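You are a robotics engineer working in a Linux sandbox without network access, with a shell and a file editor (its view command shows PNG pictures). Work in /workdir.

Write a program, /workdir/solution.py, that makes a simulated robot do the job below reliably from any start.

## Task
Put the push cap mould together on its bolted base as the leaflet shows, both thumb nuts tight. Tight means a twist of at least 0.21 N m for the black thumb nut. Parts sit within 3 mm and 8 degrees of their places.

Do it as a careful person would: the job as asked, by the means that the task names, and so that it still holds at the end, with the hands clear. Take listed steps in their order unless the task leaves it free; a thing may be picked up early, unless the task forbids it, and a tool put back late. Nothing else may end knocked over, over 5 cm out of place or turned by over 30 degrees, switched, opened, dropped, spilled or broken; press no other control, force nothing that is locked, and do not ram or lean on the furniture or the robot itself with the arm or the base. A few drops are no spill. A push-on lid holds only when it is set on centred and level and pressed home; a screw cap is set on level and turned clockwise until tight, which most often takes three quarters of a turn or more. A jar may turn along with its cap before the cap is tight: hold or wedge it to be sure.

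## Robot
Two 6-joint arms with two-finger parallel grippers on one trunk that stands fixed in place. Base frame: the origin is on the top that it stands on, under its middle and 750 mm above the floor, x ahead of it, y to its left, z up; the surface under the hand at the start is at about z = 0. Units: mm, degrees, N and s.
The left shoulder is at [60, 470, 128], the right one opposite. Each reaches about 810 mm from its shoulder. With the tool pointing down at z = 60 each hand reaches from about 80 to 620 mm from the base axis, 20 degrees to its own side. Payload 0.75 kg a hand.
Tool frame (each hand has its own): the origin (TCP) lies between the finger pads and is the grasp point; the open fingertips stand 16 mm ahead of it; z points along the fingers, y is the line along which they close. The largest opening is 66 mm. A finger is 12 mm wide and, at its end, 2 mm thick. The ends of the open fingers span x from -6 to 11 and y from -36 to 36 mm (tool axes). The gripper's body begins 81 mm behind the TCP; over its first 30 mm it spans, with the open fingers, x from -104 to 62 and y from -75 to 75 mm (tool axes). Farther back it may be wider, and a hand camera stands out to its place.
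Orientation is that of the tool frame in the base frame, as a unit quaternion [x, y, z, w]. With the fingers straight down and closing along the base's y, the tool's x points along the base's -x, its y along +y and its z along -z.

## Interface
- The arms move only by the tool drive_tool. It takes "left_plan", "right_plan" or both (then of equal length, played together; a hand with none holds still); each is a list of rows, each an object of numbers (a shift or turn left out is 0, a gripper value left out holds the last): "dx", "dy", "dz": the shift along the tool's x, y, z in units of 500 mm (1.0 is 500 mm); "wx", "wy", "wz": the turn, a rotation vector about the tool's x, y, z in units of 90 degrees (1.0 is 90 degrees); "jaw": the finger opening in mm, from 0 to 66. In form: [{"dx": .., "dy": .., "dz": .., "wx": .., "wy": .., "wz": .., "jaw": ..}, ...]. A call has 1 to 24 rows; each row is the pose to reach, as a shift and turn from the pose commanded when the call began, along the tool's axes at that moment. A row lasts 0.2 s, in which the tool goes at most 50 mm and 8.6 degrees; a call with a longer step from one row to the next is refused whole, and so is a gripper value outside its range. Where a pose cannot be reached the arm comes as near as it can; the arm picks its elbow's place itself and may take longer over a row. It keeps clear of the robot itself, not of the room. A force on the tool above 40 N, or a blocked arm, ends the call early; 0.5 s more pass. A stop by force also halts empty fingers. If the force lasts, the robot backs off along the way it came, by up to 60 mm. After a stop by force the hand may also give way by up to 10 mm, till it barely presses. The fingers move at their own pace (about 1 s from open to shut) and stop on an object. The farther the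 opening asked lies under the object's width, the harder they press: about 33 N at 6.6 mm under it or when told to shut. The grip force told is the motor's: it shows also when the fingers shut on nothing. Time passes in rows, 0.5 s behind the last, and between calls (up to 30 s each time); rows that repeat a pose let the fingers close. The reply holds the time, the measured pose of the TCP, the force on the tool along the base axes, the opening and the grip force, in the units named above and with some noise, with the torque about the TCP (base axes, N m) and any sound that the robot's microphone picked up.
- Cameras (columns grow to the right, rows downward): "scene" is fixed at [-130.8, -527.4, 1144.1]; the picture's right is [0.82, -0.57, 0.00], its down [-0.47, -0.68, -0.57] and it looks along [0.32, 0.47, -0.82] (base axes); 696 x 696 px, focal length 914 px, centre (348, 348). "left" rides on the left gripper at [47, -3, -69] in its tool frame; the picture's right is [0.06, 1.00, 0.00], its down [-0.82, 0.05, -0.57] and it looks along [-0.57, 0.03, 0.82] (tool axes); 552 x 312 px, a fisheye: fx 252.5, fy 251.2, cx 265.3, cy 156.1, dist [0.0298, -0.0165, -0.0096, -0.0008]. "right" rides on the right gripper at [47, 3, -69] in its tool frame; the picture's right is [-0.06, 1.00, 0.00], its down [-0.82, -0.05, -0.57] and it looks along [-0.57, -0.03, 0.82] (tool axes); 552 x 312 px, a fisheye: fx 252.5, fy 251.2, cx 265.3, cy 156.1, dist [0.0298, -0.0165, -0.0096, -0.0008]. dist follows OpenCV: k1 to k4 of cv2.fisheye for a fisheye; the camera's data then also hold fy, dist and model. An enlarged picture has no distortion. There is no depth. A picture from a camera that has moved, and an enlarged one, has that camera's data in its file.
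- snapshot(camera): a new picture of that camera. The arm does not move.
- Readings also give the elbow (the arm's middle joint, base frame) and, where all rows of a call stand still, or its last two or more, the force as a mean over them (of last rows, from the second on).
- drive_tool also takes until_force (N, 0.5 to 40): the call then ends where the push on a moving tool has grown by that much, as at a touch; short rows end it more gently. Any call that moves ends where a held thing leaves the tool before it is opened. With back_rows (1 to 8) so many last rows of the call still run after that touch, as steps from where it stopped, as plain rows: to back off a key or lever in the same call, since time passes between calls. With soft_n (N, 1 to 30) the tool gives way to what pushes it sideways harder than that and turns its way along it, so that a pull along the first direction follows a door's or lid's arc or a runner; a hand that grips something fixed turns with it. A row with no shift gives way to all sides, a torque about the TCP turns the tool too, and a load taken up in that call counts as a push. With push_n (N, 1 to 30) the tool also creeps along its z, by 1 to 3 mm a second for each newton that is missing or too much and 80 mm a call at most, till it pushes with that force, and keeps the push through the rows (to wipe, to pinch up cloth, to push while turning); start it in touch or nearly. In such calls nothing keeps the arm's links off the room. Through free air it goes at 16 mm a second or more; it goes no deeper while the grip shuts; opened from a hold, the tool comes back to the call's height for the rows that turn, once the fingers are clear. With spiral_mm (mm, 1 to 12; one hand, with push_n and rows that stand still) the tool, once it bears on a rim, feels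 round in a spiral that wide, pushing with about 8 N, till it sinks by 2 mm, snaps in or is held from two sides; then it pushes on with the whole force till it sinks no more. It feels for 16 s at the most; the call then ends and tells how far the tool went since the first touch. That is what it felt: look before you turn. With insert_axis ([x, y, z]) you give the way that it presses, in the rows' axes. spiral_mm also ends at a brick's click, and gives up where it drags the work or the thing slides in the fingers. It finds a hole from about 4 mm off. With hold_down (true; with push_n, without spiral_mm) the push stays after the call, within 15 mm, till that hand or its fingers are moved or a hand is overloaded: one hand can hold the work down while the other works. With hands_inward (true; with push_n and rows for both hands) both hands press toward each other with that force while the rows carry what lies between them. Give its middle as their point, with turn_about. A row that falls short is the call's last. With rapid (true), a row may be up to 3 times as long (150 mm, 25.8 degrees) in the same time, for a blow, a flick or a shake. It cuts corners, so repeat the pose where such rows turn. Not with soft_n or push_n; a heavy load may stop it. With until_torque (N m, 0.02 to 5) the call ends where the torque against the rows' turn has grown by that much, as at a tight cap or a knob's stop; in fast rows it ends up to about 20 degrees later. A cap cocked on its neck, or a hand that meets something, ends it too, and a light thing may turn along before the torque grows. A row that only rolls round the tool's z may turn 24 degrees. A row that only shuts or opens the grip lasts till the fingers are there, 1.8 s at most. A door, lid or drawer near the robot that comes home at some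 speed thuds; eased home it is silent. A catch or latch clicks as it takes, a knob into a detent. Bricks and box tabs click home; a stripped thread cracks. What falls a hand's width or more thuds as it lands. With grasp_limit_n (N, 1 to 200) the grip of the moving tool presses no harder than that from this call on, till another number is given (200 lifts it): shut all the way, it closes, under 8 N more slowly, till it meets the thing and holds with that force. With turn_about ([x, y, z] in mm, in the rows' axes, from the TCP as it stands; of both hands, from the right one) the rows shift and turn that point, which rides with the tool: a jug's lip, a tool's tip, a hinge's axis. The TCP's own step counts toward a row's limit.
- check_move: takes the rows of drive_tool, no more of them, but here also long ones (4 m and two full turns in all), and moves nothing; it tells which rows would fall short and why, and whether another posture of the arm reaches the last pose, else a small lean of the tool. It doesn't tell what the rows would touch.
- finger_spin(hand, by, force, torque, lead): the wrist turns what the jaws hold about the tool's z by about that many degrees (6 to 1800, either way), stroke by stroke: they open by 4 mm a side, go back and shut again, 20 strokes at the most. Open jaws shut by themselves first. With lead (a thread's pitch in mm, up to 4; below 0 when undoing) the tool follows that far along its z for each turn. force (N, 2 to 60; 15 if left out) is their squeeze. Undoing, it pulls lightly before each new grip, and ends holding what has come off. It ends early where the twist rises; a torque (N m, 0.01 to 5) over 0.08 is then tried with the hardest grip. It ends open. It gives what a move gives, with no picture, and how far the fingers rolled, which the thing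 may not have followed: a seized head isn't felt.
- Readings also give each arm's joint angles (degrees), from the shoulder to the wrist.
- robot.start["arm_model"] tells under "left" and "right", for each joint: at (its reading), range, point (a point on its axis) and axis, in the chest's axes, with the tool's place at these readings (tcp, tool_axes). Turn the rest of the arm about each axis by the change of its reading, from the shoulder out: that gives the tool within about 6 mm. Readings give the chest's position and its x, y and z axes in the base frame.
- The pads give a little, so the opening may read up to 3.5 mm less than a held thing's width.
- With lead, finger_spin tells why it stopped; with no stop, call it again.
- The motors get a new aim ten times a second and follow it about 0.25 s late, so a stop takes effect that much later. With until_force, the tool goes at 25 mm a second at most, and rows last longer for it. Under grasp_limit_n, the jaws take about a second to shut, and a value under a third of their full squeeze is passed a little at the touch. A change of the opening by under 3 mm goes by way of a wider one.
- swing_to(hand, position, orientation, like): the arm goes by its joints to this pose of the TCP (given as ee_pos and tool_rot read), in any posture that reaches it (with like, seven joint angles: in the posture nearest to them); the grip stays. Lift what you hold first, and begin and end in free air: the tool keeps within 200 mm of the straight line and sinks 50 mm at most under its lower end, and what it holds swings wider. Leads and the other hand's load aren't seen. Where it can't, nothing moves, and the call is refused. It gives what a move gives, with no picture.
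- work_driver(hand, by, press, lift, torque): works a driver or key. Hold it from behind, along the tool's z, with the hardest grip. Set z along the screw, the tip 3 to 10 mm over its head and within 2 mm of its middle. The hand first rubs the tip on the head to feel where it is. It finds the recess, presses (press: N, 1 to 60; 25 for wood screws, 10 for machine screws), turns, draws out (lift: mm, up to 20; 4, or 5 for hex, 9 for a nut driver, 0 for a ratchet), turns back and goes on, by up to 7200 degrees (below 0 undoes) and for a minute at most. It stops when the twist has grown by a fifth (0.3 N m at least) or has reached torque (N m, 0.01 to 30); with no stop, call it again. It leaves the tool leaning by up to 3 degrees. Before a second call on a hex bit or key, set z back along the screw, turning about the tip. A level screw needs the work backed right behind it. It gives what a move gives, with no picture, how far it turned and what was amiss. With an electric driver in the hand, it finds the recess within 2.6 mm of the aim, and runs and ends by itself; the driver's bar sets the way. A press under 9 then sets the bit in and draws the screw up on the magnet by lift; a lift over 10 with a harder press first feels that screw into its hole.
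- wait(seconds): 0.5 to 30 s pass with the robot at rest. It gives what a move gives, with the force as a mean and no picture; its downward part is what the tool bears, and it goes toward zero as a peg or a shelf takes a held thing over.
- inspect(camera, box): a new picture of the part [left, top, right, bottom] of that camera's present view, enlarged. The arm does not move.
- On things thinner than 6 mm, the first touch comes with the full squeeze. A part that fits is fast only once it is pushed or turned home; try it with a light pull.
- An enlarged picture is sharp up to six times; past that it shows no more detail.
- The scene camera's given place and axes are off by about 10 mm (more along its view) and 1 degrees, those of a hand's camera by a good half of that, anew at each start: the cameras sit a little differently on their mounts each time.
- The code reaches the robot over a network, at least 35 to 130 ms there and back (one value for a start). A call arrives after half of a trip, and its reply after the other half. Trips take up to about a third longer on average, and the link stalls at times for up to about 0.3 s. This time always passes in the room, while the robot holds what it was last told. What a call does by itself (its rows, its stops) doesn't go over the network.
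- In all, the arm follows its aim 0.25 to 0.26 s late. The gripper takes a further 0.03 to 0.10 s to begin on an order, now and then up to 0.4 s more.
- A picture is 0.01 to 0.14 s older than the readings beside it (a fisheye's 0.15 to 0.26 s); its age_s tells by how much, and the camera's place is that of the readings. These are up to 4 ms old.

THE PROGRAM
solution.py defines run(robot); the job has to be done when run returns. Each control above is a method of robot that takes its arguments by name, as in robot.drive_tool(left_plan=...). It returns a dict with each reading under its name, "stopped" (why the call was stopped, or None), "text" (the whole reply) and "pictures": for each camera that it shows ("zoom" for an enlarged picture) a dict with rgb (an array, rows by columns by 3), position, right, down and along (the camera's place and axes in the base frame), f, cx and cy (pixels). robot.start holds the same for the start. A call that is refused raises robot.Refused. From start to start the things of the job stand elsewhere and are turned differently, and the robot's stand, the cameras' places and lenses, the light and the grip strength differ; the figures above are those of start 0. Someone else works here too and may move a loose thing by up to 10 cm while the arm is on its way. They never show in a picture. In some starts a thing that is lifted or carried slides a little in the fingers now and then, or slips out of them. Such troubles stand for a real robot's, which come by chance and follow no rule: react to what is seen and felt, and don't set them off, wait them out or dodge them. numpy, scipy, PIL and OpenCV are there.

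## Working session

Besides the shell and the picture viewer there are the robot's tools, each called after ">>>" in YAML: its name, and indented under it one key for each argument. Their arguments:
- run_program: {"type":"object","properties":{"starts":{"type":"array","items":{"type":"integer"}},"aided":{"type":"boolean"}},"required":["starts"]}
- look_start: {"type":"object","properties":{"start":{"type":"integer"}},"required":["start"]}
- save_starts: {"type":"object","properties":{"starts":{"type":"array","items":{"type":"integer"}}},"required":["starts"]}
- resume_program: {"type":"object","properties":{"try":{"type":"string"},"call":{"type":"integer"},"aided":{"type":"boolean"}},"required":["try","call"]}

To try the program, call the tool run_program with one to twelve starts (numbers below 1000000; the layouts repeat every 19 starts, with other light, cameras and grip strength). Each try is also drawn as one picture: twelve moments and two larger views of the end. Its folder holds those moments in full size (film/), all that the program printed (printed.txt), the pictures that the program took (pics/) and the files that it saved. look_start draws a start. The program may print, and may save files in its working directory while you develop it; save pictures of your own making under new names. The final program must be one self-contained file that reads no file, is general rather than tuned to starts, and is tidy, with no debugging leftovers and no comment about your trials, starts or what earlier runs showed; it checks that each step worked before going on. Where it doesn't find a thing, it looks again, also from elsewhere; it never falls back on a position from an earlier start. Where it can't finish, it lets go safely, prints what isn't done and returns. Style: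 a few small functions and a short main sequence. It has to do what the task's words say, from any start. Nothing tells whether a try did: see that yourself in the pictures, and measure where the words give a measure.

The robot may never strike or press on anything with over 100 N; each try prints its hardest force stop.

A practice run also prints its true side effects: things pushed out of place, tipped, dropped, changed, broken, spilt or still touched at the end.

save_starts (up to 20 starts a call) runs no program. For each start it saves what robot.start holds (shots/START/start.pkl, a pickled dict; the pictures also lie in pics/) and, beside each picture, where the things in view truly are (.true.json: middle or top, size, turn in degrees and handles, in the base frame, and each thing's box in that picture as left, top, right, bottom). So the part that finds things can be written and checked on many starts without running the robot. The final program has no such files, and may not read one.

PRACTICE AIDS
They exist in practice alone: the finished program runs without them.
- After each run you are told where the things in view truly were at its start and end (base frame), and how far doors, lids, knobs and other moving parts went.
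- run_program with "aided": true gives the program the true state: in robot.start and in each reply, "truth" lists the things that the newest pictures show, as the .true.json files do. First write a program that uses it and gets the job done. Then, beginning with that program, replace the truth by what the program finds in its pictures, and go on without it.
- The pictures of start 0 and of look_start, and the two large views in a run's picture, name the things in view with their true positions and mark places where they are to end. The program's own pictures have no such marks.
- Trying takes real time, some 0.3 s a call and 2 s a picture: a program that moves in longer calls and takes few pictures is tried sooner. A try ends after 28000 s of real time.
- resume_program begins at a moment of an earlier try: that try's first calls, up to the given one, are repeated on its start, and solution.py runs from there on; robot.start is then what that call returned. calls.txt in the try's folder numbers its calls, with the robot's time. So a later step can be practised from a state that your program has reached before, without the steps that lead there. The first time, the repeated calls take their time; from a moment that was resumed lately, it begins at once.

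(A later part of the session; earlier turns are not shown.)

```bash
cd /workdir && cat src/c_view.py src/d_arm.py
```

```text
# ---------------------------------------------------------------- pictures

def camera_pose(picture):
    return frame(picture["position"], Rotation.from_matrix(np.c_[picture["right"], picture["down"], picture["along"]]))


def sample(image, uv):
    flat = uv.reshape(-1, 2).astype("f4")
    grid = np.vstack([flat, np.zeros((1000 - len(flat) % 1000, 2), "f4")]).reshape(-1, 1000, 2)
    values = cv2.remap(image, grid, None, cv2.INTER_LINEAR).reshape(-1, *image.shape[2:])
    return values[:len(flat)].reshape(uv.shape[:-1] + image.shape[2:])


def grain(image, blur, floor):
    """Edge directions as unit complex numbers of twice the angle; faint edges give shorter ones."""
    soft = cv2.GaussianBlur(np.log(image + 25), (0, 0), blur)
    slope = (cv2.Sobel(soft, -1, 1, 0, ksize=1) + 1j * cv2.Sobel(soft, -1, 0, 1, ksize=1)) / 2
    return (slope ** 2).sum(2) / ((abs(slope) ** 2).sum(2) + floor ** 2)


def match(spectrum, uv, normals):
    """For every shift (wrapping round) of these edge points, how well they agree with a grain's spectrum."""
    mark = np.zeros(spectrum.shape, "c8")
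    col, row = np.round(uv).astype(int).T
    np.add.at(mark, (row % mark.shape[0], col % mark.shape[1]), (normals @ (1, 1j)) ** 2 / len(uv))
    return fft.ifft2(spectrum * fft.fft2(mark).conj()).real


class View:
    """An enlarged picture. T is the camera's pose, open marks the pixels that the hand does not cover."""

    def __init__(self, picture, T):
        self.T = T
        self.f, self.centre = picture["f"], np.array([picture["cx"], picture["cy"]]) - .5
        self.image = cv2.GaussianBlur(np.asarray(picture["rgb"], "f4"), (0, 0), .7)
        self.grain = grain(self.image, 1.2, .03)
        self.open = np.pad(np.ones(np.subtract(self.image.shape[:2], 8), "f4"), 4)

    def moved(self, T):
        twin = copy.copy(self)
        twin.T, twin.open = T, self.open.copy()
        return twin

    @property
    def eye(self):
        return self.T[:3, 3]

    def project(self, points):
        p = (points - self.eye) @ self.T[:3, :3]
        return self.centre + self.f * p[..., :2] / np.maximum(p[..., 2:], 1)

    def ray(self, uv):
        return self.T[:3, :3] @ np.r_[(uv - self.centre) / self.f, 1]

    def landing(self, uv, z):
        ray = self.ray(uv)
        return self.eye + ray * (z - self.eye[2]) / ray[2]

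    def without(self, shape, T, margin=4):
        """This view with a shape masked out."""
        twin = self.moved(self.T)
        for corners in shape.hulls():
            hull = cv2.convexHull(self.project(apply(T, corners)).astype("i4"))
            cv2.fillConvexPoly(twin.open, hull, 0)
            cv2.polylines(twin.open, [hull], True, 0, 2 * margin)
        return twin

    def sees(self, points, others=()):
        seen = sample(self.open, self.project(points)) > .99
        for shape, T in others:
            seen &= ~shape.hides(apply(inv(T), points), apply(inv(T), self.eye))
        return seen

    def colours(self, points):
        return sample(self.image, self.project(points))

    def edges(self, shape, T, others=(), spacing=3):
        """The edge points that should show: their places, pixels and normals in the picture."""
        eye = apply(inv(T), self.eye)
        points, along = shape.outline(eye, spacing * norm(eye) / self.f)
        seen = ~shape.hides(points, eye) & self.sees(apply(T, points), others)
        points, ahead = apply(T, points[seen]), apply(T, (points + .01 * along)[seen])
        uv = self.project(points)
        normals = (self.project(ahead) - uv)[:, ::-1] * (1, -1)
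        return points, uv, normals / norm(normals, axis=1, keepdims=True)

    def slide(self, shape, T, reach, others=()):
        """T moved across the line of sight, by up to reach mm, to where its edges agree best."""
        _, uv, normals = self.edges(shape, T, others)
        if len(uv) < 12:
            return T
        score = fft.fftshift(match(fft.fft2(np.pad(self.grain * self.open, (0, 88))), uv, normals))
        shifts = np.moveaxis(np.indices(score.shape)[::-1], 0, 2) - np.array(score.shape[::-1]) // 2
        near = norm(shifts, axis=2) <= reach * self.f / norm(T[:3, 3] - self.eye)
        turn = swing(self.ray(uv.mean(0)), self.ray(uv.mean(0) + shifts[near][score[near].argmax()]))
        return pose(self.eye, turn) @ pose(-self.eye) @ T

    def steps(self, uv, normals, reach):
        """Colour steps along each normal: their offsets in pixels and their strengths (0 to 1)."""
        offsets = np.arange(-reach - 2, reach + 3.)
        profile = sample(self.image, uv[:, None] + offsets[:, None] * normals[:, None])
        size = norm(profile[:, 2:] - profile[:, :-2], axis=2)
        a, b, c = size[:, :-2], size[:, 1:-1], size[:, 2:]
        strength = ((b > a) & (b >= c)) * b ** 2 / (b ** 2 + (.12 * profile[:, 2:-2].mean(2) + 3) ** 2)
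        return offsets[2:-2] + ((c - a) / np.maximum(4 * b - 2 * a - 2 * c, 1e-6)).clip(-.5, .5), strength

    def fit(self, shape, guess, spread, others=(), reaches=(10, 5, 3)):
        """The pose that lays the shape on the picture's edges, the share found, and its information matrix."""
        T, prior = guess, np.diag(1 / np.square(spread))
        for reach in reaches:
            points, uv, normals = self.edges(shape, T, others)
            if len(uv) < 12:
                return guess, 0., np.zeros((6, 6))
            moved = [self.project(apply(nudged(T, d) @ inv(T), points)) for d in np.eye(6) / 100]
            J = 100 * ((moved - uv) * normals).sum(2).T
            offsets, strength = self.steps(uv, normals, reach)
            change, pull = np.zeros(6), prior @ gap(T, guess)
            for width in np.geomspace(reach / 2, max(.7, reach / 8), 8):
                vote = strength * np.exp(-.5 * ((offsets - (J @ change)[:, None]) / width) ** 2)
                support = vote.sum(1)
                weight = 1 / (support + .15) / (2 * width) ** 2
                information = (J.T * weight * support) @ J
                change = np.linalg.solve(information + prior, J.T @ (weight * (vote * offsets).sum(1)) - pull)
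            T = nudged(T, change)
        return T, support.clip(0, 1).mean(), information

    def agreement(self, shape, T, others=()):
        """How well (up to 1) the picture bears out each edge point of a shape, in place and in direction."""
        _, uv, normals = self.edges(shape, T, others)
        if len(uv) < 6:
            return np.zeros(1)
        offsets, strength = self.steps(uv, normals, 3)
        support = (strength * np.exp(-.5 * (offsets / max(.8, .3 * self.f / norm(T[:3, 3] - self.eye))) ** 2)).sum(1)
        col, row = np.round(uv).astype(int).T
        return support.clip(0, 1) * np.cos(np.angle(self.grain[row, col] / (normals @ (1, 1j)) ** 2))

    def proof(self, shape, T, others=()):
        return self.agreement(shape, T, others).mean()

    def search(self, kinds, cell=1.6, size=384):
        """Rough poses of whatever looks like the top face of one of these kinds standing on the table."""
        above = self.moved(pose(self.eye, (180, 0, 0)))
        above.f, middle = self.eye[2] / cell, self.landing(np.divide(self.open.shape, 2), 0)
        above.centre = above.centre + size / 2 - above.project(middle)
        rows, cols = (np.indices((size, size)) - size / 2) * cell
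        source = self.project(middle + np.dstack([cols, -rows, 0 * rows]))
        shown = cv2.erode(sample(self.open, source), np.ones((5, 5)))
        spectrum = fft.fft2(grain(sample(self.image, source), .7, .04) * shown)
        for kind in kinds:
            points, along = kind.shape.outline((0, 0, 1e4), cell)
            face = abs(points[:, 2] - kind.height) < .01
            yaws, scores = range(0, 1 if kind.round else 180, 3), []
            for T in (upright(*middle[:2], 0, yaw) for yaw in yaws):
                uv = above.project(apply(T, points[face])) - above.project(apply(T, (0, 0, kind.height)))
                scores.append(match(spectrum, uv, (along[face] @ T[:2, :3].T)[:, ::-1]))
            best = np.max(scores, 0)
            peaks = np.argwhere((best == cv2.dilate(best, np.ones((13, 13)))) & (best > .3))
            for row, col in sorted(peaks, key=lambda peak: -best[tuple(peak)])[:14 if kind.round else 2]:
                x, y, _ = above.landing(np.array([col, row]), kind.height)
                yield kind, upright(x, y, 0, yaws[np.argmax([score[row, col] for score in scores])])


# ---------------------------------------------------------------- an arm

UPPER_ARM, FOREARM, HAND, REACH = 305.9, 300., 199.7, 588.


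class Setback(Exception):
    """A step did not work."""


class Arm:
    """Works in true poses: the joints truly stand at their readings plus offsets, which the camera measures."""

    def __init__(self, robot, side):
        self.robot, self.side, self.lens = robot, side, robot.start["pictures"][side]
        self.sign = 1 if side == "left" else -1
        self.shoulder = np.array([60., 470 * self.sign, 128])
        self.offsets, self.held = np.zeros(6), None
        self.slack = np.array([.25, .55, .35, .03, .05, .27])
        self.note(robot.start)
        self.restart()
        self.mount = inv(self.tool) @ camera_pose(self.lens)

    def note(self, reply):
        reading = frame(reply[self.side + "_ee_pos"], Rotation.from_quat(reply[self.side + "_tool_rot"]))
        self.read, self.opening = self.joints(reading), reply[self.side + "_opening"]
        return reply

    def restart(self):
        self.heading, self.wish = np.zeros(6), self.read
        self.aim = self.place(self.read + self.lead(self.read))

    @property
    def meant(self):
        """Where the tool would be if nothing held it back."""
        return self.place(self.wish + self.offsets)

    @property
    def tool(self):
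        return self.place(self.read + self.offsets)

    def wrist(self, T):
        return T[:3, 3] - HAND * T[:3, 2] - self.shoulder

    def joints(self, T):
        wrist = self.wrist(T)
        bend = np.arccos(np.clip((wrist @ wrist - UPPER_ARM ** 2 - FOREARM ** 2) / (2 * UPPER_ARM * FOREARM), -1, 1))
        lean = np.arctan2(norm(wrist[:2]), wrist[2]) - np.angle(UPPER_ARM + FOREARM * np.exp(1j * bend))
        arm = np.degrees([np.arctan2(wrist[1], wrist[0]), lean, bend])
        R = pose(turn=(0, -arm[1] - arm[2], 0)) @ pose(turn=(0, 0, -arm[0])) @ T
        return np.r_[arm, np.degrees(np.arctan2([R[1, 2], norm(R[:2, 2]), R[2, 1]], [R[0, 2], R[2, 2], -R[2, 0]]))]

    def place(self, joints):
        T = pose(self.shoulder)
        for angle, axis, length in zip(joints, (2, 1, 1, 2, 1, 2), (0, 0, UPPER_ARM, FOREARM, 0, HAND)):
            T = T @ pose((0, 0, length), angle * np.eye(3)[axis])
        return T

    def drawn_in(self, T, radius=np.inf):
        """T, moved level toward the shoulder till the wrist is within reach and within that radius."""
        x, y, z = self.wrist(T)
        share = min(1, min(radius, np.sqrt(REACH ** 2 - z ** 2)) / np.hypot(x, y))
        return upright(x * (share - 1), y * (share - 1)) @ T

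    def strain(self, T):
        """How awkward a pose is; infinite where the arm cannot take it."""
        stretch, (_, _, bend, twist, pitch, roll) = norm(self.wrist(T)), abs(self.joints(T))
        if stretch > REACH or bend > 150 or twist > 70 or not 20 < pitch < 120 or roll > 165:
            return np.inf
        return max(0, stretch - 565) / 40 + (twist / 60) ** 2 + (roll / 200) ** 2

    def lead(self, joints):
        """How far the command must run ahead of the joints, against their load and their friction."""
        load = np.dot(np.sin(np.radians(np.cumsum(joints[1:3]))), (UPPER_ARM, FOREARM)) / 400 - 1
        sag = np.array([0, -.8 - 1.35 * load, -.5 - .3 * load, 0, 0, 0])
        return sag + self.heading * self.slack * (1, 1 + .55 * load, 1 + .3 * load, 1, 1, 1)

    def follow(self, route, pace=45, jaw=None, free=True):
        """Runs through these joint angles at pace mm a row, easing in and out. Free: it touches nothing."""
        route = np.vstack([self.wish + self.offsets, route])
        route = np.vstack([route[:1]] + [np.linspace(a, b, int(abs(b - a).max() / 3) + 2)[1:]
                                         for a, b in zip(route, route[1:])])
        legs = np.array([gap(b, a) for a, b in itertools.pairwise(map(self.place, route))])
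        marks = np.cumsum(np.r_[0, np.maximum(norm(legs[:, :3], axis=1) / pace, norm(legs[:, 3:], axis=1) / 7.5)])
        count = int(marks[-1] + (2.99 if pace > 20 else 1.99))
        speeds = np.minimum(np.arange(count) + .5, np.arange(count)[::-1] + .5).clip(0, 2 if pace > 20 else 1)
        stops = np.cumsum(np.r_[0, speeds]) / speeds.sum() * marks[-1]
        rows = np.array([np.interp(stops, marks, angles) for angles in route.T]).T - self.offsets
        bias, before, aims = self.joints(self.aim) - self.wish - self.lead(self.wish), self.heading, []
        self.heading = before * (np.ptp(rows, axis=0) > 1e-6)
        for a, b in itertools.pairwise(rows):
            self.heading = np.clip(self.heading + 5 * (b - a) / self.slack, -1, 1)
            aims.append(self.place(b + bias + self.lead(b)))
        self.send(aims + 2 * aims[-1:], jaw)
        self.wish = self.read if free else rows[-1]
        if pace > 20:
            self.slack *= np.exp(.05 * (self.heading - before) * ((rows[-1] - self.read) / self.slack).clip(-1, 1))

    def send(self, aims, jaw=None, **options):
        chain = [self.aim]
        for aim in aims:
            step = gap(aim, chain[-1])
            count = int(max(norm(step[:3]) / 49, norm(step[3:]) / 8.4)) + 1
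            chain += [nudged(chain[-1], step * (k + 1) / count) for k in range(count)]
        for batch in np.array_split(chain[1:], (len(chain) + 18) // 20):
            rows = [np.r_[T[:3, 3] / 500, turn_of(T) / 90].tolist() for T in inv(self.aim) @ batch]
            plan = [dict(zip(("dx", "dy", "dz", "wx", "wy", "wz", "jaw"), row + [jaw] * (jaw is not None)))
                    for row in rows]
            reply = self.note(self.robot.drive_tool(**{self.side + "_plan": plan}, **options))
            self.aim = batch[-1]
            if reply["stopped"] or "out of reach" in reply["text"]:
                self.restart()
                raise Setback(reply["stopped"] or f"the {self.side} arm fell short")

    def straight(self, start, goal):
        step = gap(goal, start)
        shares = np.linspace(0, 1, int(norm(step) / 8) + 2)[1:]
        return [self.joints(self.drawn_in(nudged(start, share * step))) for share in shares]

    def move(self, goal, pace=30, **options):
        self.follow(self.straight(self.meant, goal), pace, **options)

    def settle(self, goal, jaw=None):
        """Goes to the goal and corrects till it is roughly there."""
        for _ in range(3):
            self.move(goal, 15, jaw=jaw)
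            if norm(gap(goal, self.tool) / (1.8, 1.8, 4, .7, .7, 1.2)) < 1:
                break

    def miss(self, goal, tool=None):
        """How far the fingertips, or the foot of what they hold, are from their goal: x, y, z and yaw."""
        tip = self.held.T if self.held else pose((3, 0, 10))
        return gap(goal @ tip, (self.tool if tool is None else tool) @ tip)[[0, 1, 2, 5]]

    def nudge(self, by, free=True):
        """Shifts that point by the shoulder and the wrist alone, which answer small orders best."""
        joints, used = self.wish + self.offsets, np.eye(6)[[3, 4, 1, 5]]
        J = 10 * np.transpose([self.miss(self.place(joints + d / 10), self.meant) for d in used])
        if by[2] == 0:
            J[2] = 0, 0, 1, 0
        self.follow([joints + np.linalg.solve(J, by) @ used], 7, free=free)

    def creep(self, goal, within=.7, yaw_within=2.):
        """Closes in on a goal a few millimetres below."""
        for _ in range(5):
            x, y, z, yaw = self.miss(goal)
            if np.hypot(x, y) < within and z > -1.5 and abs(yaw) < yaw_within:
                break
            self.nudge((.75 * x, .75 * y, .85 * z * (z < -1), yaw * (abs(yaw) > yaw_within)))
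            if norm(self.miss(goal) - (x, y, z, yaw)) < .2:
                break

    def press(self, depth, aside=(0, 0)):
        """Aims this far below where the tool is."""
        self.nudge((*aside, -self.miss(self.meant)[2] - depth, 0), free=False)

    def rock(self, radius):
        """Stirs with the wrist, in circles that widen to the radius and close again."""
        turns = np.linspace(0, 4 * np.pi, 15)
        swings = np.degrees(radius / HAND) * abs(np.sin(turns / 4)) ** .6 * np.exp(1j * turns)
        self.send([self.place(self.joints(self.aim) + (0, 0, 0, s.real, s.imag, 0)) for s in swings[1:]])

    def correct(self, seen, true, information):
        """Changes the joint offsets so that a fixed thing is seen where it truly is."""
        J = 100 * np.array([gap(self.place(self.read + self.offsets + d) @ inv(self.tool) @ seen, seen)
                            for d in np.eye(6) / 100]).T
        weight = information @ inv(np.eye(6) + np.diag([.1, .1, .1, .15, .15, .1]) ** 2 @ information)
        self.offsets = self.offsets + np.linalg.solve(J.T @ weight @ J + np.eye(6) / .4 ** 2,
                                                      J.T @ weight @ gap(true, seen))

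    def jaws(self, opening):
        self.send([self.aim], float(opening))

    def roll(self, by, first=None, last=None, **options):
        """Turns the hand about its axis, with openings to take first and last; returns the twist against it."""
        rows = [{"wz": angle / 90} for angle in np.linspace(0, by, int(abs(by) / 23) + 2)[1:].tolist()]
        if first is not None:
            rows = [{"jaw": first}, *rows, rows[-1], {**rows[-1], "jaw": last}]
        reply = self.note(self.robot.drive_tool(**{self.side + "_plan": rows}, **options))
        self.aim, self.wish = self.aim @ upright(0, 0, 0, by), self.wish + (0, 0, 0, 0, 0, by)
        if reply["stopped"]:
            self.restart()
        return np.inf if reply["stopped"] else -np.dot(reply[self.side + "_torque"], self.aim[:3, 2])

    def look(self, points, margin=.05):
        """An enlarged picture of these points."""
        camera, lens = self.tool @ self.mount, self.lens
        seen = apply(inv(camera), points)
        flat = (seen[:, :2] / seen[:, 2:].clip(1)).clip(-1.1, 1.1)
        half = np.ptp(flat, axis=0).max() / 2 + margin
        corners = (flat.min(0) + flat.max(0)) / 2 + half * np.array([(-1, -1), (1, -1), (-1, 1), (1, 1)])
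        K = np.array([[lens["f"], 0, lens["cx"]], [0, lens["fy"], lens["cy"]], [0, 0, 1]])
        u, v = cv2.fisheye.distortPoints(corners[None], K, np.array(lens["dist"]))[0].T
        size = np.array(np.shape(lens["rgb"])[1::-1])
        low = np.clip([u[::2].max(), v[:2].max()], 0, size - 40)
        high = np.clip([u[1::2].min(), v[2:].min()], low + 40, size)
        reply = self.robot.inspect(camera=self.side, box=[int(edge) for edge in (*low, *high)])
        view = View(reply["pictures"]["zoom"], camera)
        view.arm, view.read = self, self.read
        return view
```

```bash
cd /workdir && cat src/e_bench.py; cat devwrap.py x1.py build.sh sm.sh pl.sh lg.sh
```

```text
# ---------------------------------------------------------------- what lies on the table

CELL, CORNER, CELLS = 2.5, np.array([-240., -760.]), (416, 608)
LEAFLET_SLOPE = 2.
ROBOT = Shape([box(-240, -15, -25, 25, 0, 600), box(-15, 22, -25, 25, 0, 220)],
              [(0, 0, 48, 0, 55, 48), (0, 0, 36, 0, 130, 36)]
              + [(60, y, r, 0, z, r) for y in (-470, 470) for r, z in ((105, 18), (68, 170))])


@dataclass(eq=False)
class Thing:
    kind: Kind
    T: np.ndarray
    score: float = 1


def cells(points):
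    return ((points[..., :2] - CORNER) / CELL).round().clip(0, np.subtract(CELLS, 1)).astype("i4")


def widened(grid, by):
    size = 2 * round(by / CELL) + 1
    return cv2.dilate(grid.astype("f4"), cv2.getStructuringElement(cv2.MORPH_ELLIPSE, (size, size)))


def is_green(colours):
    red, green, blue = np.moveaxis(colours, -1, 0)
    return (green > 1.05 * red + 2) & (green > .95 * blue)


class Bench:
    """The things found so far, and a map of where the table was seen bare, covered, or covered by the leaflet."""

    def __init__(self):
        self.base, self.mould, self.things = None, BASE.shape, []
        self.ground = np.dstack([np.moveaxis(np.indices(CELLS), 0, 2) * CELL + CORNER, np.zeros(CELLS)])
        self.bare, self.covered, self.bright = np.zeros((3, *CELLS), bool)

    def standing(self, but=None):
        return [(self.mould, self.base)] + [(t.kind.shape, t.T) for t in self.things if t is not but]

    def chart(self, view):
        colours = view.colours(self.ground)
        for shape, T in self.standing():
            if view.sees(np.vstack([apply(T, corners) for corners in shape.hulls()])).any():
                view = view.without(shape, T)
        seen = view.sees(self.ground)
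        self.bare |= seen & is_green(colours)
        self.covered |= seen & (self.ground[..., 0] > 130)
        self.bright |= seen & (colours.min(2) > 150)

    def skyline(self, but=None):
        """Returns a function that tells how badly points come too near to anything but that thing."""
        heights = np.zeros(CELLS, "f4")
        solids = [apply(T, c) for shape, T in self.standing(but) + [(ROBOT, pose())] for c in shape.hulls()]
        for corners in sorted(solids, key=lambda c: c[:, 2].max()):
            cv2.fillConvexPoly(heights, cv2.convexHull(cells(corners)[:, ::-1].copy()), corners[:, 2].max())
        covered = widened(widened(self.bare | ~self.covered, 8) == 0, 8) > 0
        paper = cv2.morphologyEx(widened(self.bright, 15) * covered, cv2.MORPH_OPEN, np.ones((3, 90)))
        heights = np.maximum(heights, (LEAFLET_SLOPE * CELL * np.cumsum(widened(paper, 5), 0)).clip(0, 290))
        layers = [(widened(heights, margin), cost) for margin, cost in ((2.5, 20), (5, 2), (10, .5))]
        unknown = widened(covered & (heights == 0) & (widened(paper, 20) == 0), 5)

        def crowding(points):
            at, z = tuple(cells(points).T), points[:, 2].clip(0) + 1.5
            return (sum(cost * np.tanh((layer[at] - z).max().clip(0) / 6) for layer, cost in layers)
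                    + 3 * (unknown[at] * (1 - z / 200).clip(0) ** 2).max())
        return crowding

    def identify(self, view, kinds):
        """The things of these kinds in a view."""
        found = []
        for kind, T in view.search(kinds):
            T = view.fit(kind.shape, T, (3, 3, 1.5, .4, .4, 3), reaches=(5, 3))[0]
            found.append(Thing(kind, T, view.proof(kind.shape, T)))
        return found



# ================= dev only
import pickle, time as _time, traceback, os
np.set_printoptions(precision=2, suppress=True, linewidth=220)
_LOG=None; _T0=_time.time()
def log(*a):
    global _LOG
    if _LOG is None: _LOG=open('log.txt','w')
    print(*a,file=_LOG,flush=True)
class Proxy:
    def __init__(s,robot):
        s._r=robot; s.start=robot.start; s.Refused=robot.Refused; s.n=0; s.calls=[]; s.truth=_things(robot.start.get('truth')); s.truth0=s.truth; s.last=robot.start; Proxy.it=s
    def __getattr__(s,name):
        if name.startswith('_'): raise AttributeError(name)
        def call(**kw):
            s.n+=1
            r=getattr(s._r,name)(**kw)
            e={k:v for k,v in r.items() if k!='pictures'}
            if name=='inspect':
                s.truth=_things(r.get('truth')); p=r['pictures']['zoom']
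                e['pic']=dict(p,rgb=cv2.imencode('.jpg',p['rgb'],[cv2.IMWRITE_JPEG_QUALITY,97,cv2.IMWRITE_JPEG_SAMPLING_FACTOR,cv2.IMWRITE_JPEG_SAMPLING_FACTOR_444])[1])
            else:
                s.last=r
                extra=[l for l in r['text'].split('\n') if not l.startswith(('left_','right_','chest','time_s','left joints allow','right joints allow'))]
                extra=[l for l in extra if 'joints allow' not in l and l.strip()]
                if extra: log('  #%d %s TEXT'%(s.n,name),' '.join(extra)[:500])
            s.calls.append((name,kw,e)); return r
        return call
    def __reduce__(s): return (int,(0,))
def _things(T): return T['things'] if isinstance(T,dict) else (T or [])
def wrap(cls,name,after=None,before=None):
    f=getattr(cls,name,None)
    if f is None: return
    def g(*a,**k):
        if before: before(*a,**k)
        r=f(*a,**k)
        if after: after(r,*a,**k)
        return r
    setattr(cls,name,g)
def _follow(r,arm,route,pace=45,**k):
    L=Proxy.it.last; log('  #%d t%.0f %s p%d'%(Proxy.it.n,L['time_s'],arm.side[0],pace),(arm.tool@arm.held.T if arm.held else arm.tool)[:3,3].round(1),'err',gap(arm.tool,arm.place(route[-1])).round(1),'F',L[arm.side+'_contact_force'],'o',arm.opening)
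wrap(Arm,'follow',_follow)
wrap(Arm,'jaws',lambda r,arm,o,**k:log('  #%d jaws'%Proxy.it.n,o,'->',arm.opening,Proxy.it.last[arm.side+'_grip_force'],arm.tool[:3,3].round(1)))
def _look(v,arm,*a,**k):
    v.n=Proxy.it.n; near=[t for t in Proxy.it.truth if norm(np.array(t['centre'])-arm.tool[:3,3])<(45 if arm.held else 100)]
    log('  #%d look f%.0f'%(v.n,v.f),*['| %s %s y%s t%s'%(t['name'][:12],t['centre'],t['yaw'],t['tilt']) for t in near if not arm.held or t['name']==arm.held.kind.name][:3])
wrap(Arm,'look',_look)
_FITS=[]; _QUIET=[0]
def _fit(r,v,shape,guess,spread,others=(),*a,**k):
    if _QUIET[0]: return
    log('    fit %.2f'%r[1],r[0][:3,3].round(1),'d',gap(r[0],guess)); _FITS.append((v.n,v.edges(shape,r[0],others)[1:],r[1]))
wrap(View,'fit',_fit)
def quiet(cls,name):
    f=getattr(cls,name,None)
    def g(*a,**k):
        _QUIET[0]+=1
        try: return f(*a,**k)
        finally: _QUIET[0]-=1
    if f: setattr(cls,name,g)
wrap(Arm,'correct',lambda r,a,seen,true,*x:log('    mould',gap(seen,true),'doff',a.offsets-a.usual_offsets))
for _n in('measure_hold','locate_mould','find_camera','find_base','sight_base','take_stock'): quiet(Fitter,_n)
quiet(Bench,'identify')
wrap(Fitter,'sight_base',lambda r,*a:log('sightings',len(r)))
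wrap(Fitter,'calibrate',lambda r,f,*a:log('CAL',*[(a.offsets,a.mount[:3,3]) for a in f.arms],f.bench.base[:2,3],yaw_of(f.bench.base),'rms',np.sqrt((getattr(f,'residual',np.zeros(18))[12:].reshape(-1,6)**2).mean(0))*(.7,.7,.7,.3,.3,.15)))
wrap(Arm,'creep',lambda r,a,goal,*x,**k:log('  crept',-a.miss(goal)[:3],gap(a.tool,goal)[3:]))
wrap(Arm,'rock',lambda r,a,x:log('  #%d rock'%Proxy.it.n,x,apply(a.tool,a.held.T[:3,3]).round(1)))
_H=[0]
wrap(Fitter,'measure_hold',lambda v,f,a:(log('    hold %.2f'%v.moved(a.mount).proof(a.held.kind.shape,a.held.T),gap(a.held.T@inv(_H[0])@pose((3,0,10)),pose((3,0,10)))),_FITS.append((v.n,v.moved(a.mount).edges(a.held.kind.shape,a.held.T)[1:],0))),lambda f,a:_H.__setitem__(0,a.held.T))
wrap(Fitter,'lower',lambda r,f,a,goal,h:log('  lower',round(h,1),r,apply(a.tool,a.held.T[:3,3])-apply(goal,a.held.T[:3,3])-(0,0,h),gap(a.tool,goal)[3:]))
wrap(Arm,'roll',lambda r,a,by,*x,**k:log('  #%d roll %.1f -> %.2f'%(Proxy.it.n,by,r),a.tool[:3,3].round(1),a.opening,Proxy.it.last[a.side+'_grip_force']))
wrap(Fitter,'confirm',lambda r,*a:log('  CONFIRM',r))
_CASES=[]; _IDX=[0]
def case(tag,f,a,kind,**k): _CASES.append(dict(tag=tag,n=Proxy.it.n,tool=a.tool,mount=a.mount,opening=a.opening,base=f.bench.base,idx=_IDX[0],kind=kind and kind.name,**k))
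wrap(Fitter,'measure_hold',lambda v,f,a:case('hold',f,a,a.held.kind,before=_H[0],T=a.held.T))
wrap(Fitter,'confirm',lambda r,f,a,kind,seat:case('confirm',f,a,kind,T=seat))
wrap(Fitter,'inspect_thing',lambda r,f,a,t:case('close',f,a,t.kind,T=t.T))
wrap(Bench,'chart',lambda r,b,v:_CASES.append(dict(tag='survey',n=v.n,tool=v.T@inv(v.arm.mount),mount=v.arm.mount,opening=66,base=b.base,idx=_IDX[0])))
def _st(s): return '%s c%.1f lean%.0f'%(s.arm.side,s.cost,np.degrees(np.arcsin(s.grip[2,0])))
wrap(Fitter,'plan',lambda r,f,t,seat,*a:log('PLAN',t.kind.name,t.T[:3,3].round(),_st(r[0]),r[1] and _st(r[1])))
def _check(f,kind,x,*a):
    _IDX[0]=ORDER.index((kind,x))
    log('PART',kind.name,x,'call',Proxy.it.n,'real %.0f cpu %.0f'%(_time.time()-_T0,_time.process_time()),*[a.slack for a in f.arms]); os.makedirs('ck',exist_ok=True)
    b=f.bench; pickle.dump(dict(arms=[dict({k:v for k,v in vars(a).items() if k not in('robot','friction','lens','held')},lens=dict(a.lens,rgb=np.zeros((312,552,0)))) for a in f.arms],busy=f.busy and f.busy.side,base=b.base,things=[(t.kind.name,t.T,t.score) for t in b.things],maps=np.packbits([b.bare,b.covered,b.bright]),next=(kind.name,x)),open('ck/%d.pkl'%Proxy.it.n,'wb'))
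wrap(Fitter,'fit_part',before=_check)
KINDS={k.name:k for k in (*STEPS,RACK)}
ORDER=[(k,x) for k in STEPS for x in k.seats]
def restore(robot,path):
    d=pickle.load(open(path,'rb')); f=Fitter.__new__(Fitter); f.robot=robot; f.failed=[]; f.bench=b=Bench(); f.arms=[]
    for e in d['arms']:
        a=Arm.__new__(Arm); a.__dict__.update(e); a.robot=robot; a.held=None; f.arms.append(a)
    f.busy={a.side:a for a in f.arms}.get(d['busy']); b.base=d['base']; b.things=[Thing(KINDS[n],T,s) for n,T,s in d['things']]
    b.bare,b.covered,b.bright=np.unpackbits(d['maps']).reshape(3,*CELLS).astype(bool)
    i=[(k.name,x) for k,x in ORDER].index(d['next'])
    for k,x in ORDER[:i]: b.mould=b.mould.joined(k.shape,x,0,k.level)
    return f,i
def truth_stock(f,views):
    T=list(Proxy.it.truth0)
    for name,kw,e in Proxy.it.calls:
        for t in _things(e.get('truth')):
            if not any(norm(np.subtract(t['centre'],u['centre']))<5 for u in T): T.append(t)
    f.bench.things=[Thing(KINDS[t['name']],upright(*t['centre'][:2],t['foot_top_z'][0],0 if KINDS[t['name']].round else t['yaw'])) for t in T if t['name'] in KINDS]
    p=min((t.T for t in f.bench.things if t.kind is PIN),key=lambda T:T[1,3]); f.bench.things.append(Thing(RACK,upright(*p[:2,3],0,90)))
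    log('stock',len(f.bench.things))
_print=print
def print(*a,**k):
    if 'file' in k: return _print(*a,**k)
    log('SETBACK',*a); _print(*[str(x)[:70] for x in a])
def guarded(main):
    def run(robot):
        P=Proxy(robot)
        try: main(P)
        except Exception as e: log(traceback.format_exc()); print('ERR',repr(e)[:200])
        finally:
            pickle.dump(dict(calls=P.calls,fits=_FITS,cases=_CASES,start=dict(robot.start,pictures={k:dict(p,rgb=np.zeros((*p['rgb'].shape[:2],0))) for k,p in robot.start.get('pictures',{}).items()})),open('log.pkl','wb'))
            log('END real %.0f cpu %.0f'%(_time.time()-_T0,_time.process_time()))
    return run
Fitter.take_stock=truth_stock
def recover(f):
    a=f.busy; a.offsets=a.usual_offsets
    if a.held and a.opening>a.held.kind.width-6:
        return f.set_down(a,Stance(0,a,grasp(a.held.kind,-12,0)))
    a.held=None; a.jaws(max(a.opening,30)); f.park(a)
    T=_things(f.robot.snapshot(camera='scene').get('truth')); log('TRUTH',[(t['name'],t['centre'],t['tilt']) for t in T if t['tilt']>3 or t['name']==ORDER[_IDX[0]][0].name])
    f.bench.things=[t for t in f.bench.things if t.kind in(RACK,NUT)]+[Thing(KINDS[t['name']],upright(*t['centre'][:2],t['foot_top_z'][0],0 if KINDS[t['name']].round else t['yaw'])) for t in T if t['name'] in KINDS and t['name']!=NUT.name and t['foot_top_z'][0]<6 and t['tilt']<8]
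Fitter.recover=recover
@guarded
def run(robot):
    f=Fitter(robot); f.survey()
    for k,x in ORDER: f.fit_part(k,x)
    f.park(f.busy)
#!/bin/sh
# build.sh [experiment.py]: with an argument, a development build; without, the final program
cd /workdir
if [ -n "$1" ]; then cat src/*.py devwrap.py "$1" > solution.py; else cat src/*.py > solution.py; fi
python3 -c "import solution; print('ok', len(open('solution.py').readlines()))"
#!/bin/sh
for r in runs/$1_*; do echo "== $r parts $(grep -c '^PART' $r/log.txt) conf $(grep -c 'CONFIRM True' $r/log.txt) rocks $(grep -c 'rock' $r/log.txt) lowerF $(grep -c 'lower.*False' $r/log.txt) $(grep END $r/log.txt)"; grep -E "TRUTH|Error" $r/log.txt | cut -c1-200 | head -${2:-3}; done
#!/bin/sh
# pl.sh RUN N [lines] : log of the Nth part
awk -v n=$2 '/^PART/{k++} k==n' runs/$1/log.txt | sed 's/  */ /g;s/ F \[.*//;s/\[ /[/g;s/ \]/]/g' | cut -c1-170 | head -${3:-60}
#!/bin/sh
# lg.sh RUN : short log
grep -E "CAL|PLAN|END|Setback|SETBACK|mould|crept|lower|fit 0.[0-3]|TEXT" runs/$1/log.txt | sed 's/  */ /g;s/array//g' | cut -c1-${2:-200}
```

```bash
cd /workdir && cat src/f_job.py
```

```text
# ---------------------------------------------------------------- the work

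CLEAR = 138.    # what travels at this height passes over the posts
HOPELESS = 12.  # a stance that costs more than this would hit something
TIGHT = .55     # N m as read: the 0.21 asked for, the wrist's own friction and a margin


@dataclass(eq=False)
class Stance:
    """How an arm stands to a part: grip is the tool's pose as seen from the part."""
    cost: float
    arm: Arm
    grip: np.ndarray


def cheapest(stances):
    return min(stances, key=lambda stance: stance.cost)


def corners_of(shape, T):
    return apply(T, np.vstack(shape.hulls()))


class Fitter:
    def __init__(self, robot):
        self.robot, self.bench = robot, Bench()
        self.arms = [Arm(robot, side) for side in ("left", "right")]
        self.busy, self.failed = None, []

    # ---- getting about

    def body(self, arm):
        """Points on the hand and on what it holds."""
        points = hand_points(round(arm.opening))
        if arm.held:
            points = np.vstack([points, apply(arm.held.T, arm.held.kind.shape.outline((0, 0, 0), 5)[0])])
        return points

    def aloft(self, arm, T):
        return arm.drawn_in(raised(T, max(0, CLEAR - apply(T, self.body(arm))[:, 2].min())))

    def travel(self, arm, goal, jaw=None):
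        """Up, across and down to the goal, with the other arm out of the way."""
        if self.busy not in (None, arm):
            self.park(self.busy)
        self.busy = arm
        start, end, body = self.aloft(arm, arm.tool), self.aloft(arm, goal), self.body(arm)
        crowding = self.bench.skyline() if self.bench.base is not None else lambda points: 0
        routes = [[arm.joints(T) for T in (start, arm.drawn_in(start, radius), arm.drawn_in(end, radius), end)]
                  for radius in (600, 450, 380, 310, 240)]
        across = min(routes, key=lambda route: round(max(crowding(apply(arm.place(joints), body))
                                                         for joints in np.linspace(*route[1:3], 20)), 1))
        arm.follow(arm.straight(arm.tool, start) + across + arm.straight(end, goal), jaw=jaw)

    def outpost(self, arm, radius, bearing, height=270):
        return upright(*arm.shoulder[:2], height, -arm.sign * bearing) @ upright(radius, 0) @ pointing()

    def park(self, arm):
        self.travel(arm, self.outpost(arm, 250, 5))
        self.busy = None

    def look(self, arm, points, margin=.05):
        return arm.look(points, margin).without(fingers(arm.opening), arm.tool)

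    # ---- calibration and survey

    def find_camera(self, arm):
        """Measures from the open fingers where the camera sits on the hand."""
        shape = fingers(arm.opening)
        for bearing in (5, 35, 60):
            self.travel(arm, self.outpost(arm, 250, bearing))
            view = arm.look(apply(arm.tool, box(-25, 8, -45, 45, -5, 16)), 0).moved(arm.mount)
            guesses = [view.slide(shape, pose(arm.mount[:3, 2] * depth), 18) for depth in range(-21, 22, 3)]
            fits = [view.fit(shape, pose(apply(T, (3, 0, 10)) - (3, 0, 10)), (5, 5, 5, .4, .4, .4), (), (20, 10, 5))
                    for T in guesses]
            T, share, _ = max(fits, key=lambda fit: fit[1])
            if share > .4:
                arm.mount = inv(T) @ arm.mount
                return
        raise Setback(f"the {arm.side} camera does not show the fingers")

    def sweep(self, arm):
        """Pictures of this arm's side of the table."""
        views = []
        for radius, bearing in ((250, 5), (420, 0), (420, 30), (420, 58), (420, 85), (250, 115), (250, 58)):
            self.travel(arm, self.outpost(arm, radius, bearing))
            views.append(self.look(arm, apply(arm.tool, [(47, -180, 270), (47, 180, 270), (-200, 0, 270)]), 0))
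        return views

    def find_base(self, views):
        found = []
        for view in views:
            for _, T in view.search([BASE]):
                T = view.fit(BASE.shape, T, (10, 10, 10, 3, 3, 3), reaches=(20, 10, 5, 3))[0]
                found.append(Thing(BASE, T, view.proof(BASE.shape, T)))
        best = max(found, key=lambda thing: thing.score, default=None)
        if not best or best.score < .5:
            raise Setback("the base was not found")
        return upright(*best.T[:2, 3], 0, yaw_of(best.T))

    def sight_base(self, arm, base):
        """Sees the base from four sides: the joint readings, and the base as seen from the tool."""
        bearing, sightings = arm.joints(base @ pointing())[0], []
        for x, y, height, roll in ((-120, 0, 175, -80), (0, -110, 215, 0), (0, 110, 215, 0), (0, 0, 175, 80)):
            tool = upright(*base[:2, 3], 0, bearing) @ upright(x, y, height, roll) @ pointing()
            self.travel(arm, arm.drawn_in(tool, 490))
            view = self.look(arm, corners_of(BASE.shape, base), .12)
            guesses = [view.slide(BASE.shape, base @ upright(0, 0, 0, yaw), 70) for yaw in (-6, -2, 2, 6)]
            T, share, _ = max((view.fit(BASE.shape, T, (10, 10, 10, 3, 3, 3), reaches=(20, 12, 8, 5, 3, 3))
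                               for T in guesses), key=lambda fit: fit[1])
            if share > .55:
                sightings.append((arm, arm.read, inv(arm.tool) @ T))
        if len(sightings) < 3:
            raise Setback(f"the {arm.side} camera does not show the base")
        return sightings

    def calibrate(self, base):
        """Finds the joint offsets, and the place of the base, with which all sightings agree."""
        sightings = [s for arm in self.arms[::-1] for s in self.sight_base(arm, base)]

        def misfit(x):
            self.arms[0].offsets, self.arms[1].offsets = x[:6], x[6:12]
            self.bench.base = base @ upright(x[12], x[13], 0, x[14])
            gaps = [gap(arm.place(read + arm.offsets) @ seen, self.bench.base) for arm, read, seen in sightings]
            return np.r_[x[:12] / 2.5, np.ravel(np.divide(gaps, (.7, .7, .7, .3, .3, .15)))]
        self.residual = misfit(least_squares(misfit, np.zeros(15), loss="soft_l1", f_scale=2).x)
        for arm in self.arms:
            arm.usual_offsets = arm.offsets

    def survey(self):
        views = []
        self.park(self.arms[1])
        for arm in self.arms:
            self.find_camera(arm)
            views += self.sweep(arm)
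        self.calibrate(self.find_base(views))
        views = [view.moved(view.arm.place(view.read + view.arm.offsets) @ view.arm.mount) for view in views]
        self.take_stock(views)
        for view in views:
            self.bench.chart(view)

    def take_stock(self, views):
        pass

    # ---- planning

    def trouble(self, arm, kind, tool, rise, crowding):
        """What speaks against holding a part with the tool at this pose and lifting it by rise."""
        cost = arm.strain(tool)
        if cost < np.inf:
            cost += arm.strain(raised(tool, rise)) + crowding(apply(tool, hand_points(min(66, kind.width + 14))))
            cost += 4 * sum(norm(gap(tool, failed)) < 25 for failed in self.failed)
        return cost

    def stance(self, arm, kind, T, grip, rise, crowding):
        """The best side from which to hold a part at T by this grip."""
        stances = []
        axis = apply(inv(self.bench.base) @ T, line((0, 0, 20), (0, 0, 20 + kind.height), 3)[:, :3])
        for yaw in range(0, 360, 15 if kind.round else 180):
            tool = T @ upright(0, 0, 0, yaw) @ grip
            cost = self.trouble(arm, kind, tool, rise, crowding)
            if cost < np.inf and (kind is PIN or T[2, 3] < 10):
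                eye = apply(inv(self.bench.base) @ raised(tool, 20), arm.mount[:3, 3])
                cost += 3 * BASE.shape.hides(axis, eye, 6).mean()
            stances.append(Stance(cost, arm, inv(T) @ tool))
        return cheapest(stances)

    def plan(self, thing, seat):
        """How to take a thing; and how to take it anew, if it must first be set down on the way to its seat."""
        kind, crowding, options = thing.kind, self.bench.skyline(thing), []
        leans = (-12, -20, -28, -36) + (0, 12, 20, 28, 36) * (kind is not PIN)
        for arm, lean, shift in itertools.product(self.arms, leans, (0,) if kind.round else (0, 9)):
            grip = grasp(kind, lean, -3 if kind is NUT and lean == 0 else shift)
            take = self.stance(arm, kind, thing.T, grip, 35, crowding)
            put = self.stance(arm, kind, seat, grip, CLEAR - kind.level, crowding)
            take.cost += (lean / 25) ** 2 + shift / 20
            put.cost += (lean / 30) ** 2 + 100 * (kind is NUT and lean != 0)
            options.append((take, put))
        take, put = min(options, key=lambda pair: pair[0].cost + pair[1].cost)
        first, last = (cheapest(stances) for stances in zip(*options))
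        if first.cost + last.cost > 2 * HOPELESS:
            raise Setback(f"no way was found to reach the {kind.name}")
        if take.cost + put.cost <= first.cost + last.cost + (10 if kind is PIN else 1.5):
            return take, None
        return first, last

    def free_spot(self, arm, then):
        """A pose on the bare table for the held part, from which it can be taken with that stance."""
        kind, crowding, bare = arm.held.kind, self.bench.skyline(), self.bench.bare.astype("u1")
        for shape, T in self.bench.standing():
            cv2.fillConvexPoly(bare, cv2.convexHull(cells(corners_of(shape, T))[:, ::-1].copy()), 0)
        room = CELL * cv2.distanceTransform(bare, cv2.DIST_L2, 5)[::8, ::8]
        spots = self.bench.ground[::8, ::8][room > (45 if kind.round else 55)]
        stances = Stance(0, arm, inv(arm.held.T)), then
        reach = np.max([abs(norm(spots[:, :2] - s.arm.shoulder[:2], axis=1) - 380) for s in stances], 0)
        footprint, options = kind.shape.outline((0, 0, 0), 5)[0] * (1.15, 1.3, 1), []
        for x, y, _ in spots[np.argsort(reach)[:30]]:
            spot = upright(x, y, 0, arm.joints(upright(x, y) @ pointing())[0])
            down, up = (self.stance(s.arm, kind, spot, s.grip, 70, crowding) for s in stances)
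            cost = down.cost + up.cost + crowding(apply(spot, footprint)) + norm(gap(spot, self.bench.base)[:2]) / 500
            options.append((cost, spot @ down.grip @ arm.held.T))
        cost, spot = min(options, key=lambda option: option[0], default=(np.inf, None))
        if cost > 2 * HOPELESS:
            raise Setback(f"there is no room to set the {kind.name} down")
        return spot

    # ---- measuring from close by

    def inspect_thing(self, arm, thing):
        shape, others = thing.kind.shape, self.bench.standing(thing)
        view = self.look(arm, corners_of(shape, thing.T), .15)
        guess = view.slide(shape, thing.T, 10, others)
        T = view.fit(shape, upright(*guess[:3, 3], yaw_of(guess)), (3, 3, 1, .3, .3, 3), others, (16, 8, 4))[0]
        if view.proof(shape, T, others) < .4:
            raise Setback(f"the {thing.kind.name} is not where it was")
        thing.T = T

    def measure_hold(self, arm):
        """Measures how the held part lies between the fingers, where it may have slid and turned."""
        picture = arm.look(apply(arm.tool, [(20, -50, 25), (20, 50, 25), (-45, 0, 0), (45, 0, 100)]))
        held, view = arm.held, picture.moved(arm.mount)
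        others = [(self.bench.mould, inv(arm.tool) @ raised(self.bench.base, -1.5)), (fingers(arm.opening - 1), pose())]
        pinch = apply(inv(held.T), (3, 0, 10)) * (1 - held.kind.round, 0, 1)
        shape, guess = Shape().joined(held.kind.shape, *-pinch), held.T @ pose(pinch)
        axis, kept = (guess[:3, 2], (1, 0, 1)) if held.kind.round else (guess[:3, 1], (0, 1, 0))
        guess = nudged(guess, np.r_[0, -guess[1, 3], 0, swing(axis, axis * kept)])
        count = len(view.agreement(shape, guess, others))

        def merit(T):
            agreement = view.agreement(shape, T, others)
            return agreement.sum() / max(len(agreement), .8 * count) - norm(gap(T, guess)) / 400 + .04 * (T is firm)
        T = firm = view.fit(shape, guess, (1.5, .7, 1, .5, 1.5, .5), others, (20, 10, 5, 4))[0]
        if merit(firm) < .76 or norm(gap(firm, guess)) > 3:
            for slides, turns in ((range(-9, 10, 3), range(-30, 31, 6)), ((-2, -1, 0, 1, 2), (-3, -1.5, 0, 1.5, 3))):
                starts = [nudged(T, np.r_[.8 * slide, 0, .6 * slide, 0, turn, 0]) for slide in slides for turn in turns]
                T = max([T] + [view.fit(shape, start, (2, .7, 3, .5, 3, .5), others, (16, 8, 4))[0] for start in starts],
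                        key=merit)
        if merit(T) < .35:
            raise Setback(f"the {held.kind.name} does not lie in the fingers as it should")
        held.T = T @ pose(-pinch)
        return picture.without(fingers(arm.opening), arm.tool)

    def locate_mould(self, arm, view):
        """Corrects the arm by where the mould shows in this view."""
        mould, base = self.bench.mould, self.bench.base
        view = view.without(arm.held.kind.shape, arm.tool @ arm.held.T, 5)
        guesses = [base @ pose((x, y, 0)) for x in (-2.5, 0, 2.5) for y in (-2.5, 0, 2.5)]
        fits = [view.fit(mould, T, (2, 2, 2, .5, .5, .5), reaches=(14, 7, 4, 3)) for T in guesses]
        seen, share, _ = max(fits, key=lambda fit: fit[1] - norm(gap(fit[0], base)[:3]) / 200)
        if share < .35:
            raise Setback("the mould does not look as it should")
        seen, _, information = view.fit(mould, seen, (2, 2, 2, .5, .5, .5), reaches=(3,))
        arm.correct(seen, base, information)

    def confirm(self, arm, kind, seat):
        """Looks whether a part sits in its seat."""
        view, others = self.look(arm, corners_of(kind.shape, seat), .2), [(self.bench.mould, raised(self.bench.base, -1.5))]
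        fits = [view.fit(kind.shape, T, (1.5, 1.5, 1.5, .5, .5, .5), others, (12, 6, 3))[0]
                for T in (seat, view.slide(kind.shape, seat, 3, others))]
        return any(norm(gap(T, seat)[:3]) < 4 and view.proof(kind.shape, T, others) > .42 for T in fits)

    # ---- handling

    def pick(self, thing, stance):
        arm, kind = stance.arm, thing.kind
        above = kind.height - kind.grip + 6
        self.travel(arm, arm.drawn_in(thing.T @ stance.grip @ pose((0, 0, -above - (35 if kind.round else 55)))),
                    min(66., kind.width + 30.))
        self.inspect_thing(arm, thing)
        tool = thing.T @ stance.grip
        arm.settle(raised(tool, above), min(66., kind.width + 14.))
        arm.move(raised(tool, 2), 8)
        arm.creep(tool, within=1.3)
        arm.jaws(0)
        if not -5 < arm.opening - kind.width < 1.5:
            raise Setback(f"the fingers missed the {kind.name}")
        arm.held = Thing(kind, inv(arm.tool) @ thing.T)
        self.bench.things.remove(thing)
        arm.move(raised(tool, 30), 12)

    def release(self, arm, kind, rise):
        arm.held = None
        arm.press(1)
        arm.jaws(min(66, kind.width + 14))
        arm.move(raised(arm.tool, rise), 15)

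    def set_down(self, arm, then):
        """Stands the held part on the table, to be taken anew with that stance."""
        kind, spot = arm.held.kind, self.free_spot(arm, then)
        self.travel(arm, arm.drawn_in(raised(spot @ inv(arm.held.T), 70)))
        self.measure_hold(arm)
        if self.trouble(arm, kind, spot @ inv(arm.held.T), 30, self.bench.skyline()) > HOPELESS:
            spot = self.free_spot(arm, then)
            self.travel(arm, raised(spot @ inv(arm.held.T), 40))
        arm.settle(raised(spot @ inv(arm.held.T), 7))
        for depth in (8, 5):
            arm.press(depth)
        self.release(arm, kind, 30)
        self.bench.things.append(Thing(kind, spot, 2))

    def vantage(self, arm, tool):
        """A place beside the mould from which the camera sees it past a held plate."""
        crowding, body = self.bench.skyline(), self.body(arm)
        places = [self.aloft(arm, tool @ pose((35, side, 0))) for side in (-125, 125)]
        return min(places, key=lambda T: arm.strain(raised(T, -5)) + crowding(apply(T, body)))

    def hover(self, arm, seat):
        """Brings the held part over its seat, by sight, and returns the tool pose that seats it."""
        kind = arm.held.kind
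        tool, first = seat @ inv(arm.held.T), kind.entries[0]
        self.travel(arm, raised(tool, first + 18) if kind.round else self.vantage(arm, tool))
        view = self.measure_hold(arm)
        goal = seat @ inv(arm.held.T)
        askew = kind is NUT and (norm(arm.held.T[:2, 2]) > .06 or norm(apply(arm.held.T, (0, 0, 9))[:2]) > 2.5)
        if askew or self.trouble(arm, kind, goal, first + 10, self.bench.skyline()) > HOPELESS:
            raise Setback(f"the {kind.name} has slid too far in the fingers")
        self.locate_mould(arm, view if kind.round else self.look(arm, corners_of(BASE.shape, self.bench.base)))
        if not kind.round:
            arm.move(self.aloft(arm, upright(*gap(arm.tool, goal)[:3]) @ goal))
            arm.move(self.aloft(arm, goal))
        arm.settle(raised(goal, first + 8))
        return goal

    def lower(self, arm, goal, entry):
        """Lowers the held part to an entry at this height above the goal and works it in; False if it is held up."""
        def height():
            return -arm.miss(goal)[2]
        for level in np.linspace(height(), entry + 4, max(0, int((height() - entry + 31) / 20)))[1:]:
            arm.move(raised(goal, level), 7, free=False)
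            if height() > level + 8:
                break
        if entry and 1 < height() - entry < 12:
            arm.creep(raised(goal, entry + 2), yaw_within=2 if arm.held.kind.round else .45)
        passed = entry - 3 if entry else 2.8
        for radius in (0, 0, 1.5, 2.5):
            arm.press(np.clip(height() - entry, 0, 4) + 5, .75 * arm.miss(goal)[:2] * (entry > 0))
            if radius and height() > passed:
                arm.rock(radius)
            if height() < passed:
                return True
        return False

    def insert(self, arm, seat):
        """Seats the held part; where it is held up, lifts it and aims again."""
        kind, grip = arm.held.kind, inv(arm.held.T)
        seat = seat @ self.stance(arm, kind, seat, grip, kind.entries[0] + 18, self.bench.skyline()).grip @ arm.held.T
        for _ in range(4):
            goal = self.hover(arm, seat)
            all(self.lower(arm, goal, entry) for entry in (*kind.entries, 0))
            self.measure_hold(arm)
            if arm.miss(seat @ inv(arm.held.T))[2] > -3:
                return
            arm.move(raised(goal, kind.entries[0] + 18), 7)
        raise Setback(f"the {kind.name} does not go in")

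    def tighten(self, arm):
        """With the hardest grip, turns on by degrees; True once the nut holds against that."""
        arm.roll(-arm.read[5], 38, 0)
        return any(TIGHT < arm.roll(by) < np.inf for by in (1.2, .7, .7, .7, .7, 1, 1, 1.5, 2, 3))

    def screw(self, arm, seat):
        """Runs the held nut down its thread, stroke by stroke, till it is tight."""
        middle, arm.held = seat @ grasp(NUT, 0, -3), None
        for _ in range(20):
            stuck = arm.roll(140 - arm.read[5], until_torque=.25) > .35
            there = middle @ upright(0, 0, 0, yaw_of(inv(middle) @ arm.tool))
            if stuck or norm(gap(raised(there, 3), arm.tool)[:3] / (2.5, 2.5, 4)) > 1:
                arm.jaws(38)
                arm.settle(raised(there, 4))
            if stuck and self.tighten(arm):
                return
            arm.roll(-140 - arm.read[5], 36, 22)
        raise Setback("the thumb nut does not get tight")

    def attempt(self, kind, seat):
        """Takes a part to its seat, or one stage toward it; True once it is seen to sit there."""
        thing = max((t for t in self.bench.things if t.kind is kind),
                    key=lambda t: (t.score > 1, t.T[1, 3] * (seat[1, 3] - self.bench.base[1, 3])))
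        take, then = self.plan(thing, seat)
        arm = take.arm
        self.pick(thing, take)
        if then:
            self.set_down(arm, then)
            return False
        self.insert(arm, raised(seat, kind.thread))
        if kind.thread:
            self.screw(arm, seat)
        self.release(arm, kind, 45)
        if not self.confirm(arm, kind, seat):
            raise Setback(f"the {kind.name} does not sit in its place")
        arm.offsets = arm.usual_offsets
        return True

    def recover(self):
        pass

    def fit_part(self, kind, x):
        seat = self.bench.base @ upright(x, 0, kind.level)
        for _ in range(8):
            try:
                if self.attempt(kind, seat):
                    self.bench.mould = self.bench.mould.joined(kind.shape, x, 0, kind.level)
                    return
            except Setback as setback:
                print(setback)
                self.recover()
        raise Setback(f"the {kind.name} could not be fitted")
```

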